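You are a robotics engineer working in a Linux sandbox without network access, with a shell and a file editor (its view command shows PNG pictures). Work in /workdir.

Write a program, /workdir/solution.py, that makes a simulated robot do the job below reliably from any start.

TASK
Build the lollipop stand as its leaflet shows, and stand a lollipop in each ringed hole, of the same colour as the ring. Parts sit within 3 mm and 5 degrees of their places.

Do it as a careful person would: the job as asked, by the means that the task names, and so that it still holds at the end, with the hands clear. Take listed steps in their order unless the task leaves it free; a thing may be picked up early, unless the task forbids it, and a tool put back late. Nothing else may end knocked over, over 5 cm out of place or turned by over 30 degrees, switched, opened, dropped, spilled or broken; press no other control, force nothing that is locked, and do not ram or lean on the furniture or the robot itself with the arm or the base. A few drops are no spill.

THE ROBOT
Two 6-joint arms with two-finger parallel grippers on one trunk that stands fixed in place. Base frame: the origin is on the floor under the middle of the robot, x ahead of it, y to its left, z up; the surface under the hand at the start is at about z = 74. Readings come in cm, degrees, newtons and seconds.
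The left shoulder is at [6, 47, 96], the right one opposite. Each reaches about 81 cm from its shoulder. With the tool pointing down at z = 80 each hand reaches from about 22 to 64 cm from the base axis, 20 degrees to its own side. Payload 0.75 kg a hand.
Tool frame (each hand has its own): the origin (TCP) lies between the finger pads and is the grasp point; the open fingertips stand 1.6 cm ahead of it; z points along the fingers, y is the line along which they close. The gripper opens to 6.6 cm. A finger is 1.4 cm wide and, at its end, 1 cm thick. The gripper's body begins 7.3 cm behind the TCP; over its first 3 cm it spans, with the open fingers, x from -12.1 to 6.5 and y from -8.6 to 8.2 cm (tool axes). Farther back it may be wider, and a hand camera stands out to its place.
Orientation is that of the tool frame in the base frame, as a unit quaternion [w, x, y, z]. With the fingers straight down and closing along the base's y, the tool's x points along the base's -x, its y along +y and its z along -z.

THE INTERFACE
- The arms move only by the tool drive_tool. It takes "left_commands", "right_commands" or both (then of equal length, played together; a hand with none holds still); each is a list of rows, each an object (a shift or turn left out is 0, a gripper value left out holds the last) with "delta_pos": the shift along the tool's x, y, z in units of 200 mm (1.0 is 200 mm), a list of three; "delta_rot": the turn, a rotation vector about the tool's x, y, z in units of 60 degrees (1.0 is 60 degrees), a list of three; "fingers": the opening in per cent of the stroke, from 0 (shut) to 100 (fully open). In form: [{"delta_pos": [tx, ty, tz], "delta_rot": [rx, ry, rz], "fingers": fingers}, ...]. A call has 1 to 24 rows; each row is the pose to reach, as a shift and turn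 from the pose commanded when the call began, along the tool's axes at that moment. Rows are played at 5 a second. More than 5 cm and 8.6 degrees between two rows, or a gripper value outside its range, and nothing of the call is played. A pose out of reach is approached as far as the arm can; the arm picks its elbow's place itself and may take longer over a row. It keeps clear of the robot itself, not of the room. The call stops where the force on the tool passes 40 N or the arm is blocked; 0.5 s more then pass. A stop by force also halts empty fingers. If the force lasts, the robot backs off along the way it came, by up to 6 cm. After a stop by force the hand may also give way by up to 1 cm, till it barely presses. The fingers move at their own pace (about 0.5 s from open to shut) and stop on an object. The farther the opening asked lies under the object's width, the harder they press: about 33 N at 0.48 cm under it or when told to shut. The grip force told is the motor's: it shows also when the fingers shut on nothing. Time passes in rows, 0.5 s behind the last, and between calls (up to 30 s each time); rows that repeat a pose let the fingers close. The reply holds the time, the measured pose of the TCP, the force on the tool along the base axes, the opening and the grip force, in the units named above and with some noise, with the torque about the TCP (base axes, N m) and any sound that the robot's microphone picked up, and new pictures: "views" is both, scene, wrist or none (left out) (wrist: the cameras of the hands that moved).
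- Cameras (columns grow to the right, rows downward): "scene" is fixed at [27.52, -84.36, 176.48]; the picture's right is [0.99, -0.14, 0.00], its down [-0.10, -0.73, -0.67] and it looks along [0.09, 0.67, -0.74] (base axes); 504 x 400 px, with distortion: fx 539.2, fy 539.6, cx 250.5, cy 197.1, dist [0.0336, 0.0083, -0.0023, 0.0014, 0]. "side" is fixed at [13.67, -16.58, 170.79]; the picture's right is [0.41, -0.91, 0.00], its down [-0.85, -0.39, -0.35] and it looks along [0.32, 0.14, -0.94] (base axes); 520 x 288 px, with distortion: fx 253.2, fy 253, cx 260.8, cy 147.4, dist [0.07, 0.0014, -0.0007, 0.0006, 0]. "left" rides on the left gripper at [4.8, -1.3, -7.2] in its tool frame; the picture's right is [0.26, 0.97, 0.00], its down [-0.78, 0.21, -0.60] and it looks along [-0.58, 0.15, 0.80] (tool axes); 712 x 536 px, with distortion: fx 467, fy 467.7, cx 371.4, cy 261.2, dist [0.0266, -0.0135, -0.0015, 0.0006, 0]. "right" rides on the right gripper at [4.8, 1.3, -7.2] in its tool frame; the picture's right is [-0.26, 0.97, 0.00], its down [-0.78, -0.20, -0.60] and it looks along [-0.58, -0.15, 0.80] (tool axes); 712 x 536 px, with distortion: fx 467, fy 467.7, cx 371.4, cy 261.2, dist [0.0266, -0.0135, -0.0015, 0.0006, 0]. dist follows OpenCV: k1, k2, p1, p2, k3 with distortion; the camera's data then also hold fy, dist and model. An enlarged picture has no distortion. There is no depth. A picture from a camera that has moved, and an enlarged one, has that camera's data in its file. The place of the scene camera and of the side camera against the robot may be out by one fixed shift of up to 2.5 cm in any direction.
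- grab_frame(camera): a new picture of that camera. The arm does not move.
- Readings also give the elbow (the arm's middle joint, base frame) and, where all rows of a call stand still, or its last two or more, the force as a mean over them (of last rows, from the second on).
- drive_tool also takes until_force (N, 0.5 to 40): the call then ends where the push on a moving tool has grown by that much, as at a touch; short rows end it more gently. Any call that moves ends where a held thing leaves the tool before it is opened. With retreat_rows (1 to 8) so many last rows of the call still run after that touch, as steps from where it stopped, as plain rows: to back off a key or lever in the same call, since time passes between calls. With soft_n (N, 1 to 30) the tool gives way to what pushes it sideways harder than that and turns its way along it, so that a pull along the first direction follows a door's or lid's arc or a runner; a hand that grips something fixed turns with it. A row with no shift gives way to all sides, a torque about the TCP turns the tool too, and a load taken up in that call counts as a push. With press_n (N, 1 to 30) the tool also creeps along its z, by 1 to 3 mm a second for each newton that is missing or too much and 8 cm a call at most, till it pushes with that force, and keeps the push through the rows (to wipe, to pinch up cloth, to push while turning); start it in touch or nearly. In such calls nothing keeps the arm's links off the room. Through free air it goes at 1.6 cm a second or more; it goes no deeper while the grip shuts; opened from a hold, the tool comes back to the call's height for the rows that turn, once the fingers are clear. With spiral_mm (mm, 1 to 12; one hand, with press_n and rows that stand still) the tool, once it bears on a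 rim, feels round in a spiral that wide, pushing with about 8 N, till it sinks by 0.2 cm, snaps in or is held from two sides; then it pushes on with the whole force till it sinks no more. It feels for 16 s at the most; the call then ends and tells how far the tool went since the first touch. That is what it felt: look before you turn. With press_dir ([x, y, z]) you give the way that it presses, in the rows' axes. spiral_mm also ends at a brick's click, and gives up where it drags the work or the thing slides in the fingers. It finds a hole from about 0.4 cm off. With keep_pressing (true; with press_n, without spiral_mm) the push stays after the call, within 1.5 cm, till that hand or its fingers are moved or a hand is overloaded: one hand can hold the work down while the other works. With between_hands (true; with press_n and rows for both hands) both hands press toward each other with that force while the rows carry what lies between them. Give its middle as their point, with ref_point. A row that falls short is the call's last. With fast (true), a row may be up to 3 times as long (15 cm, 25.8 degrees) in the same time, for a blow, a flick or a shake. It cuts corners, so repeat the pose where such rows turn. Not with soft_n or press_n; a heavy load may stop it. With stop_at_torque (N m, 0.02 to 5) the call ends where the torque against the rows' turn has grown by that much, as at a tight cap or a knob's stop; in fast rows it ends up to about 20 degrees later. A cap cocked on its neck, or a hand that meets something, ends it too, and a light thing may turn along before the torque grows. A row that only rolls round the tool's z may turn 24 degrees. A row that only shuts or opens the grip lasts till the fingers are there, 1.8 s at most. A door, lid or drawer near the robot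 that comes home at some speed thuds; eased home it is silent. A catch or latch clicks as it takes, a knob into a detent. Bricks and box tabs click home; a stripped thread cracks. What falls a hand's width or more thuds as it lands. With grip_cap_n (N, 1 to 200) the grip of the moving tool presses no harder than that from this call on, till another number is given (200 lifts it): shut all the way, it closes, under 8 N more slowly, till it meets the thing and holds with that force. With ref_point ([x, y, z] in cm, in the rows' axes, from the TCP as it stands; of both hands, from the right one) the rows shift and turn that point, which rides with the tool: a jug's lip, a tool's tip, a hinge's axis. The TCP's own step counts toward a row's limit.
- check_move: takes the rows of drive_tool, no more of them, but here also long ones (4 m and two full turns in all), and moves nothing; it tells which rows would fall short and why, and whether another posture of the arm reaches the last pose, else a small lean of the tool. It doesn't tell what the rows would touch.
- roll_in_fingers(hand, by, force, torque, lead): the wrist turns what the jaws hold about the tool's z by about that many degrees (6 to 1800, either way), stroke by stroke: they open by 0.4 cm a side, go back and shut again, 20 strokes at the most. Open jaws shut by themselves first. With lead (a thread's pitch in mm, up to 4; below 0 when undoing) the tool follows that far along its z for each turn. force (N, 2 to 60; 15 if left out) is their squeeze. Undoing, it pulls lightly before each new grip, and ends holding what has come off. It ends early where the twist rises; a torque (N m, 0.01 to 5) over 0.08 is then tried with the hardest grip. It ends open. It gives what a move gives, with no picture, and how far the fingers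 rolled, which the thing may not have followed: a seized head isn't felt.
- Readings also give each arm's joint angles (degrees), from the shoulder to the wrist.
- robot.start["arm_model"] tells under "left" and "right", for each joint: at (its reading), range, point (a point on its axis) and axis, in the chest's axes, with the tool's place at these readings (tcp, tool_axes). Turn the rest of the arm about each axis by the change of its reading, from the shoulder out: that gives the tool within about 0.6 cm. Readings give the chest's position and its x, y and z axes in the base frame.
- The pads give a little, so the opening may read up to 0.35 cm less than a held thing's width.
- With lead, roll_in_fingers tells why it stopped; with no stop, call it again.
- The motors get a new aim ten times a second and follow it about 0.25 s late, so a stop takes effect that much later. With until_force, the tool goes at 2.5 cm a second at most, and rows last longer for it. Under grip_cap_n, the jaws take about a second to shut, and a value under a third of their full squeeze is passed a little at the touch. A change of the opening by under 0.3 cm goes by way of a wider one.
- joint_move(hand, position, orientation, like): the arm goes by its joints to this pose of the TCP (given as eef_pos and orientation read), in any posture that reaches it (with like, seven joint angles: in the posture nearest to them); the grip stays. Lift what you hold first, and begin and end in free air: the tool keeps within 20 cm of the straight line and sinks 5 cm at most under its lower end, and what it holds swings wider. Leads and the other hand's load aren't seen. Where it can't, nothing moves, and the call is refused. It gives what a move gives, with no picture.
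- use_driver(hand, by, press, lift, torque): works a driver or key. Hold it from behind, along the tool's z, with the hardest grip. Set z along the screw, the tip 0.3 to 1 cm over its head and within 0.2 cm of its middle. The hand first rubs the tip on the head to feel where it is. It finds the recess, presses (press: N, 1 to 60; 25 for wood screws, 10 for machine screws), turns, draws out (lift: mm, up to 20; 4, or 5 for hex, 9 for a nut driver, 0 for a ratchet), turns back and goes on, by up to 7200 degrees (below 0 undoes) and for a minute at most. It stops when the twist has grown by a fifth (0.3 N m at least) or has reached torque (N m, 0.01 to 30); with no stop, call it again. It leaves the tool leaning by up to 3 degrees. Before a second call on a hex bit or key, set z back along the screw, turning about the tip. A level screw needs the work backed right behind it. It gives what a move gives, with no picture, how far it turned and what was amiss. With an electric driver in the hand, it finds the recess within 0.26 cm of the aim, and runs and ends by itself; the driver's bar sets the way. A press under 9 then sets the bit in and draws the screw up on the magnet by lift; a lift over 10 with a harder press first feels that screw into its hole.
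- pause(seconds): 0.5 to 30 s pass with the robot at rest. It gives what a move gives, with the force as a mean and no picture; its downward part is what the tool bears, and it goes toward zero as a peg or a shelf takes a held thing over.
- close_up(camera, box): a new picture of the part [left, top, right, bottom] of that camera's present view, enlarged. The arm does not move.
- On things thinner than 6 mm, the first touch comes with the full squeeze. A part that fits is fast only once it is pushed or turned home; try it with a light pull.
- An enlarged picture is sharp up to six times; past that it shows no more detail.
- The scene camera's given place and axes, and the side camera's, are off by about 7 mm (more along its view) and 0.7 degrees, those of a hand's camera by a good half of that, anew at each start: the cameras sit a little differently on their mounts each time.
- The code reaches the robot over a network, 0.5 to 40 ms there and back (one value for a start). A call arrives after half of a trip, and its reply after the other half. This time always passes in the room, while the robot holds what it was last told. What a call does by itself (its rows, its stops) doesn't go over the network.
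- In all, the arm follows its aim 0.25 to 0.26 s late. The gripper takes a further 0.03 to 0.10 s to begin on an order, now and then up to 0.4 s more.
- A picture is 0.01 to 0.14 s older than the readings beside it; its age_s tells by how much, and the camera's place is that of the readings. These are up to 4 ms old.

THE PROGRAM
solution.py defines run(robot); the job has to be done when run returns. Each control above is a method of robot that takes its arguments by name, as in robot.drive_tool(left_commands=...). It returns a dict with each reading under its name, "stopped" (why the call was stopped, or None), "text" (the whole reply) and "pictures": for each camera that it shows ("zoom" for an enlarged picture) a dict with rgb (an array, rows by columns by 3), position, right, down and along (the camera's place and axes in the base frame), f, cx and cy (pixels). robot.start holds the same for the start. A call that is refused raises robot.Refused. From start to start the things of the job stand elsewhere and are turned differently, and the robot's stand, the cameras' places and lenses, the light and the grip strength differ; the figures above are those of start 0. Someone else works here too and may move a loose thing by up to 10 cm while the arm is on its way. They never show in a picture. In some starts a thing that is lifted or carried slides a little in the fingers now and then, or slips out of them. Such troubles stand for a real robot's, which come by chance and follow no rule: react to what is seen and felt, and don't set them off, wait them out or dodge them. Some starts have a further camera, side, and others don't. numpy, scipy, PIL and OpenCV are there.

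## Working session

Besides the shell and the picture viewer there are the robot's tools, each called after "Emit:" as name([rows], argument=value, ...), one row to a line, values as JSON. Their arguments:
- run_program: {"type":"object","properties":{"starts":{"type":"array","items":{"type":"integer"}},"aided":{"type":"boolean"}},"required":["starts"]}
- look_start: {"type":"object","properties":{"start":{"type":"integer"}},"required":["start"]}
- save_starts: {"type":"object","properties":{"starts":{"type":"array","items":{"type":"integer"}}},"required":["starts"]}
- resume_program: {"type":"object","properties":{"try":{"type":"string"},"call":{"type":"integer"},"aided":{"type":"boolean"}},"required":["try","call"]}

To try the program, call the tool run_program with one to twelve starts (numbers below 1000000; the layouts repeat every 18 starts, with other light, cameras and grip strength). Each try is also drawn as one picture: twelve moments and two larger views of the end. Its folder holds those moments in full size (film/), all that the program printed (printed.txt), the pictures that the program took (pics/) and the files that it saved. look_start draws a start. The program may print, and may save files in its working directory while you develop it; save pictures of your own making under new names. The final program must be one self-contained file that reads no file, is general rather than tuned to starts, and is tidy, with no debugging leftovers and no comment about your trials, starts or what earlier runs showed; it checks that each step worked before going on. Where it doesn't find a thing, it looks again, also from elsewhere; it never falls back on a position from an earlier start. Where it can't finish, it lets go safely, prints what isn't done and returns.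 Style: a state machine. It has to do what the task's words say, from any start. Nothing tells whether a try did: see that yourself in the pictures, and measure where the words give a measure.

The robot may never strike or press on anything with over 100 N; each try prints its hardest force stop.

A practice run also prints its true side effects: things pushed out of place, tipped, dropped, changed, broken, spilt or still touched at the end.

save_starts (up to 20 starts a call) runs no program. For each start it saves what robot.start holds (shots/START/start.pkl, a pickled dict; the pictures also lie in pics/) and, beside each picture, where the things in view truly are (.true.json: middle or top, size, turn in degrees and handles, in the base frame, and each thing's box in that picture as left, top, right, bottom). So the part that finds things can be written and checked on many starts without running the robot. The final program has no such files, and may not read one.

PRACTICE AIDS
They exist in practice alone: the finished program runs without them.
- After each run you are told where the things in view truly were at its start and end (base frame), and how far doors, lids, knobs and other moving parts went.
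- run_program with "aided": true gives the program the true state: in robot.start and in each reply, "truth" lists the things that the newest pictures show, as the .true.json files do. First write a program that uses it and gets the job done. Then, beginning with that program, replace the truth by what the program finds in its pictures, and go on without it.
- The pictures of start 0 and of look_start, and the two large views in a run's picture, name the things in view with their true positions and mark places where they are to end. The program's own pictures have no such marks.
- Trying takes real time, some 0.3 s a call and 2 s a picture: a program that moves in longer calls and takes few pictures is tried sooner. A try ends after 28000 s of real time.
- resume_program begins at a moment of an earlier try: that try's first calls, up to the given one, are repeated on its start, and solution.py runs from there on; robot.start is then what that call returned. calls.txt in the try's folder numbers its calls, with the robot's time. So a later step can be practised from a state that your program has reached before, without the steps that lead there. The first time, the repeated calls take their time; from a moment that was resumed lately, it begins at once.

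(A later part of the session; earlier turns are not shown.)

Emit:
run_program(starts=[1,2,3,4,6,13,17,7])

```text
start 1: the program ran to its end; ended at 101 s after 33 calls; force stops 0; side effects: none; picture: runs/011_start1/film.png
truly, at the start (base frame, cm): stand post middle [36.7, -20.5, 79.5], turned -76.0 degrees; stand post middle [38.4, -27.3, 79.5], turned -76.0 degrees; stand shelf middle [35.2, -0.7, 74.9], turned -89.0 degrees; lollipop sign middle [46.5, -21.7, 80.7], turned -76.0 degrees; purple lollipop middle [57.9, -11.2, 74.9], turned -27.0 degrees; blue lollipop middle [38.0, 32.1, 74.9], turned -123.0 degrees; pink lollipop middle [49.8, 33.7, 74.9], turned -108.0 degrees; red lollipop middle [64.0, 30.8, 74.9], turned -22.0 degrees; yellow lollipop middle [55.3, 13.6, 74.9], turned 75.0 degrees; green lollipop middle [32.4, 14.5, 74.9], turned -135.0 degrees; orange lollipop middle [32.8, 22.9, 76.0], turned -88.0 degrees; brown lollipop middle [43.4, 19.7, 78.8], turned -129.0 degrees; parts holder middle [41.9, -22.8, 75.0], turned -76.0 degrees; lollipop holder middle [46.8, 23.0, 75.0], turned -90.0 degrees; stand base middle [46.8, 1.5, 75.3], turned -90.0 degrees; green toffee middle [38.5, -37.5, 75.2], turned -89.0 degrees
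truly, at the end (base frame, cm): stand post middle [36.7, -20.5, 79.5], turned -76.0 degrees; stand post middle [38.4, -27.3, 79.5], turned -76.0 degrees; stand shelf middle [35.2, -0.7, 74.9], turned -89.0 degrees; lollipop sign middle [46.5, -21.7, 80.7], turned -76.0 degrees; purple lollipop middle [57.9, -11.2, 74.9], turned -27.0 degrees; blue lollipop middle [38.0, 32.1, 74.9], turned -123.0 degrees; pink lollipop middle [49.8, 33.7, 74.9], turned -108.0 degrees; red lollipop middle [64.0, 30.8, 74.9], turned -22.0 degrees; yellow lollipop middle [55.3, 13.6, 74.9], turned 75.0 degrees; green lollipop middle [32.4, 14.5, 74.9], turned -135.0 degrees; orange lollipop middle [32.8, 22.9, 76.0], turned -88.0 degrees; brown lollipop middle [43.4, 19.7, 78.8], turned -129.0 degrees; lollipop holder middle [46.8, 23.0, 75.0], turned -90.0 degrees; green toffee middle [38.5, -53.1, 75.2], turned -106.0 degrees; green toffee middle [37.1, -48.1, 75.2], turned 77.0 degrees; purple toffee middle [37.0, -43.0, 75.2], turned 172.0 degrees
right [0.12 0.34 0.32 0.66 0.47 0.6  0.32 0.37] [ 0.    0.03  0.31  1.66  2.18 -2.62  0.   -0.47 -0.    0.    0.   -0.07 -0.17  0.07 -0.05 -0.11 -0.08  0.28] [45.77  2.09 76.64] 0.42631078314810056
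left [0.13 0.33 0.32 0.67 0.46 0.6  0.33 0.37 0.31 0.21 0.29 0.49 0.38 0.35 0.35 0.48] [-0.59 -0.18  0.16  0.43 -0.16  1.8   0.04 -0.17 -0.   -0.02  0.14 -0.12  0.34  0.41  0.03 -0.07 -0.1  -0.4 ] [46.47  1.38 76.68] -0.349217602666643
real 118 s, cpu 10 s

start 2: the program ran to its end; ended at 104 s after 33 calls; force stops 0; side effects: none; picture: runs/011_start2/film.png
truly, at the start (base frame, cm): stand post middle [48.7, -29.6, 79.5], turned -94.0 degrees; stand post middle [48.1, -36.5, 79.5], turned -94.0 degrees; stand shelf middle [34.3, -15.3, 74.9], turned 89.0 degrees; lollipop sign middle [57.6, -33.8, 80.7], turned -94.0 degrees; purple lollipop middle [28.7, 18.9, 74.7], turned 70.0 degrees; blue lollipop middle [46.6, 23.1, 74.9], turned -115.0 degrees; pink lollipop middle [60.7, 13.5, 74.9], turned 175.0 degrees; red lollipop middle [65.6, 23.5, 74.9], turned 12.0 degrees; yellow lollipop middle [33.5, 24.5, 74.9], turned 87.0 degrees; green lollipop middle [59.5, -2.8, 74.9], turned -148.0 degrees; orange lollipop middle [30.8, 5.9, 74.9], turned 178.0 degrees; brown lollipop middle [43.4, 9.7, 78.8], turned -129.0 degrees; lollipop holder middle [46.8, 13.0, 75.0], turned -90.0 degrees; folded orange t-shirt middle [47.0, 39.5, 77.1], turned -89.0 degrees; folded orange t-shirt middle [47.3, 39.9, 75.0], turned -91.0 degrees; stand base middle [46.8, -8.5, 75.3], turned -90.0 degrees
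truly, at the end (base frame, cm): stand post middle [48.7, -29.6, 79.5], turned -94.0 degrees; stand post middle [48.1, -36.5, 79.5], turned -94.0 degrees; stand shelf middle [34.3, -15.3, 74.9], turned 89.0 degrees; lollipop sign middle [57.6, -33.8, 80.7], turned -94.0 degrees; purple lollipop middle [28.7, 18.9, 74.7], turned 70.0 degrees; blue lollipop middle [46.6, 23.1, 74.9], turned -115.0 degrees; pink lollipop middle [60.7, 13.5, 74.9], turned 175.0 degrees; red lollipop middle [65.6, 23.5, 74.9], turned 12.0 degrees; yellow lollipop middle [33.5, 24.5, 74.9], turned 87.0 degrees; green lollipop middle [59.5, -2.8, 74.9], turned -148.0 degrees; orange lollipop middle [30.8, 5.9, 74.9], turned 178.0 degrees; brown lollipop middle [43.4, 9.7, 78.8], turned -129.0 degrees; lollipop holder middle [46.8, 13.0, 75.0], turned -90.0 degrees; purple toffee middle [37.0, -53.0, 75.2], turned 172.0 degrees; green toffee middle [38.5, -47.5, 75.2], turned -89.0 degrees; green toffee middle [37.1, -58.1, 75.2], turned 77.0 degrees
right [0.27 0.24 0.51 0.46 0.29 0.35 0.57 0.34] [-0.    0.31 -0.4  -0.01 -1.95 -1.22 -0.08 -0.42  0.   -0.    0.   -0.11  0.39  0.37 -0.02  0.32  0.18  0.16] [47.77 -8.5  76.66] -0.08482363852285284
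left [0.26 0.24 0.5  0.47 0.29 0.34 0.57 0.34 0.37 0.37 0.41 1.04 0.16 0.38 0.62 0.48] [ 1.86 -0.28  0.2  -3.28  1.4  -1.91 -0.03 -0.25  0.    0.03  0.13 -0.02 -0.01 -0.37 -0.03  0.49  0.1  -0.45] [47.3  -8.16 76.67] 0.5812998346700035
real 122 s, cpu 9 s

start 3: the program ran to its end; ended at 96 s after 31 calls; force stops 0; side effects: none; picture: runs/011_start3/film.png
truly, at the start (base frame, cm): stand post middle [44.5, -22.7, 79.5], turned -105.0 degrees; stand post middle [42.7, -29.5, 79.5], turned -105.0 degrees; stand shelf middle [29.3, -3.5, 74.9], turned -90.0 degrees; lollipop sign middle [52.5, -28.5, 80.7], turned -105.0 degrees; purple lollipop middle [51.9, 8.7, 74.9], turned -78.0 degrees; blue lollipop middle [28.5, 11.7, 74.9], turned 60.0 degrees; pink lollipop middle [47.4, 25.9, 74.9], turned 111.0 degrees; red lollipop middle [38.4, 21.3, 78.8], turned -176.0 degrees; yellow lollipop middle [37.9, 26.6, 74.9], turned -95.0 degrees; green lollipop middle [54.3, 0.6, 74.9], turned -53.0 degrees; orange lollipop middle [30.3, -22.4, 74.9], turned 117.0 degrees; brown lollipop middle [38.4, 14.7, 78.8], turned -129.0 degrees; lollipop holder middle [41.8, 18.0, 75.0], turned -90.0 degrees; stand base middle [41.8, -3.5, 75.3], turned -90.0 degrees; folded orange t-shirt middle [42.0, 44.5, 77.1], turned -89.0 degrees; parts holder middle [47.9, -27.3, 75.0], turned -105.0 degrees
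truly, at the end (base frame, cm): stand post middle [44.5, -22.7, 79.5], turned -105.0 degrees; stand post middle [42.7, -29.5, 79.5], turned -105.0 degrees; stand shelf middle [29.3, -3.5, 74.9], turned -90.0 degrees; lollipop sign middle [52.5, -28.5, 80.7], turned -105.0 degrees; purple lollipop middle [51.9, 8.7, 74.9], turned -78.0 degrees; blue lollipop middle [28.5, 11.7, 74.9], turned 60.0 degrees; pink lollipop middle [47.4, 25.9, 74.9], turned 111.0 degrees; red lollipop middle [38.4, 21.3, 78.8], turned -176.0 degrees; yellow lollipop middle [37.9, 26.6, 74.9], turned -95.0 degrees; green lollipop middle [54.3, 0.6, 74.9], turned -53.0 degrees; orange lollipop middle [30.3, -22.4, 74.9], turned 117.0 degrees; brown lollipop middle [38.4, 14.7, 78.8], turned -129.0 degrees; green toffee middle [39.5, -48.7, 75.2], turned -96.0 degrees; purple toffee middle [39.9, -53.9, 75.2], turned 134.0 degrees; green toffee middle [32.1, -53.1, 75.2], turned 77.0 degrees; lollipop holder middle [41.8, 18.0, 75.0], turned -90.0 degrees
right [0.45 0.41 0.75 0.62 0.58 0.44 0.57 0.65] [ 0.   -0.2  -0.08  3.28  1.77 -2.61  0.03 -0.03  0.    0.   -0.   -0.06 -0.16 -0.28 -0.05 -0.29 -0.26 -0.45] [40.5  -2.6  76.63] 1.0394477138463436
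left [0.45 0.4  0.75 0.62 0.58 0.45 0.59 0.65 0.26 0.41 0.41 0.44 0.21 0.45 0.5  0.79] [ 0.89 -0.5   0.37 -2.52  1.6   0.43 -0.09 -0.1   0.   -0.    0.22 -0.03  0.02  0.2   0.01 -0.19  0.21  0.17] [41.32 -3.47 76.64] 0.016405075907928376
real 105 s, cpu 9 s

start 4: the program ran to its end; ended at 92 s after 32 calls; force stops 0; side effects: none; picture: runs/011_start4/film.png
truly, at the start (base frame, cm): stand post middle [36.5, -21.8, 79.5], turned -114.0 degrees; stand post middle [33.6, -28.2, 79.5], turned -114.0 degrees; stand shelf middle [28.8, -5.0, 74.9], turned -99.0 degrees; lollipop sign middle [43.5, -28.8, 80.7], turned -114.0 degrees; purple lollipop middle [56.8, 26.5, 74.9], turned 39.0 degrees; blue lollipop middle [34.9, 27.2, 74.9], turned -75.0 degrees; pink lollipop middle [44.2, 10.7, 76.0], turned 150.0 degrees; red lollipop middle [48.9, 27.3, 74.9], turned -122.0 degrees; yellow lollipop middle [32.0, 21.4, 78.8], turned -99.0 degrees; green lollipop middle [53.4, -12.6, 74.9], turned 30.0 degrees; orange lollipop middle [54.5, 8.9, 74.9], turned -40.0 degrees; stand base middle [41.8, -3.5, 75.3], turned -90.0 degrees; brown lollipop middle [38.4, 14.7, 78.8], turned -129.0 degrees; parts holder middle [39.2, -26.8, 75.0], turned -114.0 degrees; lollipop holder middle [41.8, 18.0, 75.0], turned -90.0 degrees; folded orange t-shirt middle [42.0, 44.5, 77.1], turned -89.0 degrees
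truly, at the end (base frame, cm): stand post middle [36.5, -21.8, 79.5], turned -114.0 degrees; stand post middle [33.6, -28.2, 79.5], turned -114.0 degrees; stand shelf middle [28.8, -5.0, 74.9], turned -99.0 degrees; lollipop sign middle [43.5, -28.8, 80.7], turned -114.0 degrees; purple lollipop middle [56.8, 26.5, 74.9], turned 39.0 degrees; blue lollipop middle [34.9, 27.2, 74.9], turned -75.0 degrees; pink lollipop middle [44.2, 10.7, 76.0], turned 150.0 degrees; red lollipop middle [48.9, 27.3, 74.9], turned -122.0 degrees; yellow lollipop middle [32.0, 21.4, 78.8], turned -99.0 degrees; green lollipop middle [53.4, -12.6, 74.9], turned 30.0 degrees; orange lollipop middle [54.5, 8.9, 74.9], turned -40.0 degrees; brown lollipop middle [38.4, 14.7, 78.8], turned -129.0 degrees; green toffee middle [39.5, -48.7, 75.2], turned -96.0 degrees; purple toffee middle [39.9, -53.9, 75.2], turned 134.0 degrees; green toffee middle [32.1, -53.1, 75.2], turned 77.0 degrees; purple toffee middle [32.0, -48.0, 75.2], turned 172.0 degrees
right [0.6  0.32 0.49 0.45 0.33 1.37 0.21 0.38] [ 0.   -0.13 -0.15 -0.58  3.06 -1.05  0.01  0.05  0.    0.   -0.   -0.09  0.45 -0.16 -0.02 -0.43  0.    0.37] [41.09 -3.57 76.65] -0.20213481430193053
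left [0.6  0.31 0.49 0.45 0.34 1.37 0.21 0.39 0.4  0.35 0.41 0.42 0.47 0.69 0.26 0.54] [-1.2  -0.01 -0.77  0.04 -1.19  0.56  0.16 -0.02 -0.   -0.02  0.1  -0.2   0.17  0.37  0.01 -0.57  0.19  0.06] [41.78 -4.22 76.73] -1.066917986490008
real 114 s, cpu 9 s

start 6: the program ran to its end; ended at 112 s after 35 calls; force stops 0; side effects: none; picture: runs/011_start6/film.png
truly, at the start (base frame, cm): stand post middle [37.5, -21.8, 79.5], turned -68.0 degrees; stand post middle [40.1, -28.3, 79.5], turned -68.0 degrees; stand shelf middle [36.1, 2.7, 74.9], turned -94.0 degrees; lollipop sign middle [47.4, -21.6, 80.7], turned -68.0 degrees; purple lollipop middle [55.0, 32.7, 74.9], turned 165.0 degrees; blue lollipop middle [36.2, 34.6, 74.9], turned -96.0 degrees; pink lollipop middle [60.1, 14.7, 75.3], turned -57.0 degrees; red lollipop middle [57.9, 0.8, 74.9], turned 97.0 degrees; yellow lollipop middle [46.3, 33.2, 74.9], turned 58.0 degrees; green lollipop middle [65.7, 31.7, 74.9], turned -125.0 degrees; orange lollipop middle [30.6, 28.1, 74.9], turned -32.0 degrees; stand base middle [46.8, 1.5, 75.3], turned -90.0 degrees; brown lollipop middle [43.4, 19.7, 78.8], turned -129.0 degrees; folded orange t-shirt middle [47.0, 49.5, 77.1], turned -89.0 degrees; folded orange t-shirt middle [47.3, 49.9, 75.0], turned -91.0 degrees; lollipop holder middle [46.8, 23.0, 75.0], turned -90.0 degrees
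truly, at the end (base frame, cm): stand post middle [37.5, -21.8, 79.5], turned -68.0 degrees; stand post middle [40.1, -28.3, 79.5], turned -68.0 degrees; stand shelf middle [36.1, 2.7, 74.9], turned -94.0 degrees; lollipop sign middle [47.4, -21.6, 80.7], turned -68.0 degrees; purple lollipop middle [55.0, 32.7, 74.9], turned 165.0 degrees; blue lollipop middle [36.2, 34.6, 74.9], turned -96.0 degrees; pink lollipop middle [60.1, 14.7, 75.3], turned -57.0 degrees; red lollipop middle [57.9, 0.8, 74.9], turned 97.0 degrees; yellow lollipop middle [46.3, 33.2, 74.9], turned 58.0 degrees; green lollipop middle [65.7, 31.7, 74.9], turned -125.0 degrees; orange lollipop middle [30.6, 28.1, 74.9], turned -32.0 degrees; brown lollipop middle [43.4, 19.7, 78.8], turned -129.0 degrees; lollipop holder middle [46.8, 23.0, 75.0], turned -90.0 degrees; green toffee middle [38.5, -53.1, 75.2], turned -106.0 degrees; green toffee middle [37.1, -48.1, 75.2], turned 77.0 degrees; purple toffee middle [36.5, -57.7, 75.2], turned 168.0 degrees
right [0.5  0.3  0.61 0.82 0.59 0.44 0.35 0.39] [ 0.    0.29 -0.84  0.48 -0.43 -3.59 -0.2  -0.24  0.    0.    0.   -0.07  0.02  0.29 -0.06 -0.05 -0.06  0.07] [47.36  1.69 76.64] 0.14224257098006535
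left [0.5  0.31 0.61 0.83 0.6  0.44 0.34 0.38 0.49 0.41 0.6  0.87 0.62 0.26 0.77 1.1 ] [-0.12  0.14  0.06 -0.5  -3.32  0.11  0.06 -0.34 -0.   -0.01  0.1  -0.    0.43  0.19  0.    0.39  0.19 -0.27] [47.72  1.29 76.64] -0.2619786142459267
real 123 s, cpu 9 s

start 13: the program ran to its end; ended at 90 s after 33 calls; force stops 0; side effects: none; picture: runs/011_start13/film.png
truly, at the start (base frame, cm): stand post middle [33.6, -30.5, 79.5], turned -70.0 degrees; stand post middle [36.0, -37.1, 79.5], turned -70.0 degrees; stand shelf middle [35.3, -4.7, 74.9], turned -94.0 degrees; lollipop sign middle [43.5, -30.7, 80.7], turned -70.0 degrees; purple lollipop middle [60.1, 7.2, 75.3], turned -59.0 degrees; blue lollipop middle [36.5, 23.0, 74.9], turned 81.0 degrees; pink lollipop middle [30.9, 13.4, 74.9], turned -12.0 degrees; red lollipop middle [46.6, 24.4, 74.9], turned -19.0 degrees; yellow lollipop middle [64.4, 17.5, 74.9], turned 104.0 degrees; green lollipop middle [63.5, 26.8, 74.9], turned 164.0 degrees; orange lollipop middle [30.6, 24.2, 74.9], turned 40.0 degrees; brown lollipop middle [43.4, 9.7, 78.8], turned -129.0 degrees; lollipop holder middle [46.8, 13.0, 75.0], turned -90.0 degrees; folded orange t-shirt middle [47.0, 39.5, 77.1], turned -89.0 degrees; stand base middle [46.8, -8.5, 75.3], turned -90.0 degrees; folded orange t-shirt middle [47.3, 40.0, 75.0], turned -91.0 degrees
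truly, at the end (base frame, cm): stand post middle [33.6, -30.5, 79.5], turned -70.0 degrees; stand post middle [36.0, -37.1, 79.5], turned -70.0 degrees; stand shelf middle [35.3, -4.7, 74.9], turned -94.0 degrees; lollipop sign middle [43.5, -30.7, 80.7], turned -70.0 degrees; purple lollipop middle [60.1, 7.2, 75.3], turned -59.0 degrees; blue lollipop middle [36.5, 23.0, 74.9], turned 81.0 degrees; pink lollipop middle [30.9, 13.4, 74.9], turned -12.0 degrees; red lollipop middle [46.6, 24.4, 74.9], turned -19.0 degrees; yellow lollipop middle [64.4, 17.5, 74.9], turned 104.0 degrees; green lollipop middle [63.5, 26.8, 74.9], turned 164.0 degrees; orange lollipop middle [30.6, 24.2, 74.9], turned 40.0 degrees; brown lollipop middle [43.4, 9.7, 78.8], turned -129.0 degrees; lollipop holder middle [46.8, 13.0, 75.0], turned -90.0 degrees; purple toffee middle [37.0, -53.0, 75.2], turned 172.0 degrees; green toffee middle [38.5, -47.5, 75.2], turned -89.0 degrees; green toffee middle [37.1, -58.1, 75.2], turned 77.0 degrees
right [0.45 0.39 0.77 0.57 0.25 0.35 0.51 0.6 ] [-0.   -0.24  0.25 -3.67 -3.   -0.73 -0.42 -0.38 -0.   -0.    0.   -0.17  0.09  0.27 -0.01 -0.17  0.28 -0.7 ] [48.45 -9.66 76.7 ] -0.9103134337537534
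left [0.45 0.39 0.77 0.58 0.26 0.34 0.51 0.59 0.42 0.66 0.39 0.65 0.3  0.55 0.27 0.69] [ 1.76 -0.14  0.26 -3.6  -0.09  0.3   0.05 -0.25  0.    0.03 -0.1   0.1  -0.03  0.19  0.01  0.27 -0.3  -0.97] [47.47 -8.5  76.66] 0.507203144005359
real 108 s, cpu 9 s

start 17: the program ran to its end; ended at 88 s after 31 calls; force stops 0; side effects: none; picture: runs/011_start17/film.png
truly, at the start (base frame, cm): stand post middle [45.3, -26.0, 79.5], turned -91.0 degrees; stand post middle [45.2, -33.0, 79.5], turned -91.0 degrees; stand shelf middle [32.3, -9.8, 74.9], turned -97.0 degrees; lollipop sign middle [54.5, -29.6, 80.7], turned -91.0 degrees; purple lollipop middle [68.1, 22.9, 74.9], turned 35.0 degrees; blue lollipop middle [43.1, 23.4, 74.9], turned -116.0 degrees; pink lollipop middle [57.0, -7.3, 74.9], turned 158.0 degrees; red lollipop middle [43.4, 24.9, 75.2], turned -160.0 degrees; yellow lollipop middle [34.1, 24.5, 74.9], turned -107.0 degrees; green lollipop middle [57.2, -13.0, 74.9], turned -39.0 degrees; orange lollipop middle [54.3, 8.4, 74.9], turned 165.0 degrees; brown lollipop middle [38.0, 8.8, 78.8], turned -129.0 degrees; stand base middle [46.8, -8.5, 75.3], turned -90.0 degrees; lollipop holder middle [41.4, 12.0, 75.0], turned -90.0 degrees; parts holder middle [49.8, -29.5, 75.0], turned -91.0 degrees
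truly, at the end (base frame, cm): stand post middle [45.3, -26.0, 79.5], turned -91.0 degrees; stand post middle [45.2, -33.0, 79.5], turned -91.0 degrees; stand shelf middle [32.3, -9.8, 74.9], turned -97.0 degrees; lollipop sign middle [54.5, -29.6, 80.7], turned -91.0 degrees; purple lollipop middle [68.1, 22.9, 74.9], turned 35.0 degrees; blue lollipop middle [43.1, 23.4, 74.9], turned -116.0 degrees; pink lollipop middle [57.0, -7.3, 74.9], turned 158.0 degrees; red lollipop middle [43.4, 24.9, 75.2], turned -160.0 degrees; yellow lollipop middle [34.1, 24.5, 74.9], turned -107.0 degrees; green lollipop middle [57.2, -13.0, 74.9], turned -39.0 degrees; orange lollipop middle [54.3, 8.4, 74.9], turned 165.0 degrees; brown lollipop middle [38.0, 8.8, 78.8], turned -129.0 degrees; folded orange t-shirt middle [47.0, 39.5, 77.1], turned -89.0 degrees; purple toffee middle [37.0, -53.0, 75.2], turned 172.0 degrees; green toffee middle [38.5, -47.5, 75.2], turned -89.0 degrees; green toffee middle [37.1, -58.1, 75.2], turned 77.0 degrees
right [0.28 0.42 0.42 0.91 0.49 0.38 0.5  0.42] [ 0.   -0.48 -0.01  1.19 -0.98 -3.97 -0.07  0.   -0.    0.    0.   -0.14  0.2  -0.17 -0.07  0.09  0.54 -0.27] [47.02 -8.12 76.68] 0.48970572006403723
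left [0.29 0.42 0.42 0.92 0.5  0.37 0.49 0.42 0.56 0.5  0.98 0.49 0.61 0.78 0.71 0.46] [-1.69  0.57 -0.42  6.38  0.16 -0.79  0.33 -0.51 -0.   -0.02 -0.21  0.02  0.    0.02 -0.01 -0.16  0.02  0.43] [47.22 -8.1  76.67] 0.17613512187513328
real 108 s, cpu 9 s

start 7: the program ran to its end; ended at 95 s after 32 calls; force stops 0; side effects: none; picture: runs/011_start7/film.png
truly, at the start (base frame, cm): stand post middle [48.4, -19.7, 79.5], turned -95.0 degrees; stand post middle [47.8, -26.7, 79.5], turned -95.0 degrees; stand shelf middle [33.9, -14.3, 74.9], turned 107.0 degrees; lollipop sign middle [57.3, -24.0, 80.7], turned -95.0 degrees; purple lollipop middle [67.4, 34.2, 74.9], turned 94.0 degrees; blue lollipop middle [32.8, 33.9, 74.9], turned -38.0 degrees; pink lollipop middle [33.8, 9.8, 74.9], turned -63.0 degrees; red lollipop middle [32.6, 22.4, 74.9], turned -152.0 degrees; yellow lollipop middle [43.3, 34.2, 74.9], turned 94.0 degrees; green lollipop middle [59.5, -8.5, 74.9], turned -142.0 degrees; orange lollipop middle [60.8, 32.5, 74.9], turned -70.0 degrees; brown lollipop middle [43.4, 19.7, 78.8], turned -129.0 degrees; stand base middle [46.8, 1.5, 75.3], turned -90.0 degrees; lollipop holder middle [46.8, 23.0, 75.0], turned -90.0 degrees; parts holder middle [52.6, -23.6, 75.0], turned -95.0 degrees; folded orange t-shirt middle [47.0, 49.5, 77.1], turned -89.0 degrees
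truly, at the end (base frame, cm): stand post middle [48.4, -19.7, 79.5], turned -95.0 degrees; stand post middle [47.8, -26.7, 79.5], turned -95.0 degrees; stand shelf middle [33.9, -14.3, 74.9], turned 107.0 degrees; lollipop sign middle [57.3, -24.0, 80.7], turned -95.0 degrees; purple lollipop middle [67.4, 34.2, 74.9], turned 94.0 degrees; blue lollipop middle [32.8, 33.9, 74.9], turned -38.0 degrees; pink lollipop middle [33.8, 9.8, 74.9], turned -63.0 degrees; red lollipop middle [32.6, 22.4, 74.9], turned -152.0 degrees; yellow lollipop middle [43.3, 34.2, 74.9], turned 94.0 degrees; green lollipop middle [59.5, -8.5, 74.9], turned -142.0 degrees; orange lollipop middle [60.8, 32.5, 74.9], turned -70.0 degrees; folded orange t-shirt middle [47.0, 49.5, 77.1], turned -89.0 degrees; folded orange t-shirt middle [47.3, 49.9, 75.0], turned -91.0 degrees; green toffee middle [38.5, -53.1, 75.2], turned -106.0 degrees; green toffee middle [37.1, -48.1, 75.2], turned 77.0 degrees; purple toffee middle [36.5, -57.7, 75.2], turned 168.0 degrees
right [0.39 0.29 0.47 0.19 0.43 0.36 0.42 0.34] [-0.   -0.02 -0.08  2.95  0.9  -1.3  -0.06 -0.39 -0.    0.    0.   -0.13  0.04 -0.   -0.02  0.58  0.59 -0.54] [45.85  2.36 76.67] 0.947923780144896
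left [0.39 0.29 0.46 0.19 0.43 0.35 0.42 0.34 0.39 0.51 0.56 0.35 0.88 0.39 0.45 0.67] [-1.11  0.36 -0.21  3.74  1.07  3.2   0.25 -0.41 -0.   -0.02 -0.04 -0.05  0.46  0.05  0.06 -0.38 -0.15  0.65] [46.59  1.81 76.69] 0.1023448198612831
real 116 s, cpu 9 s
```

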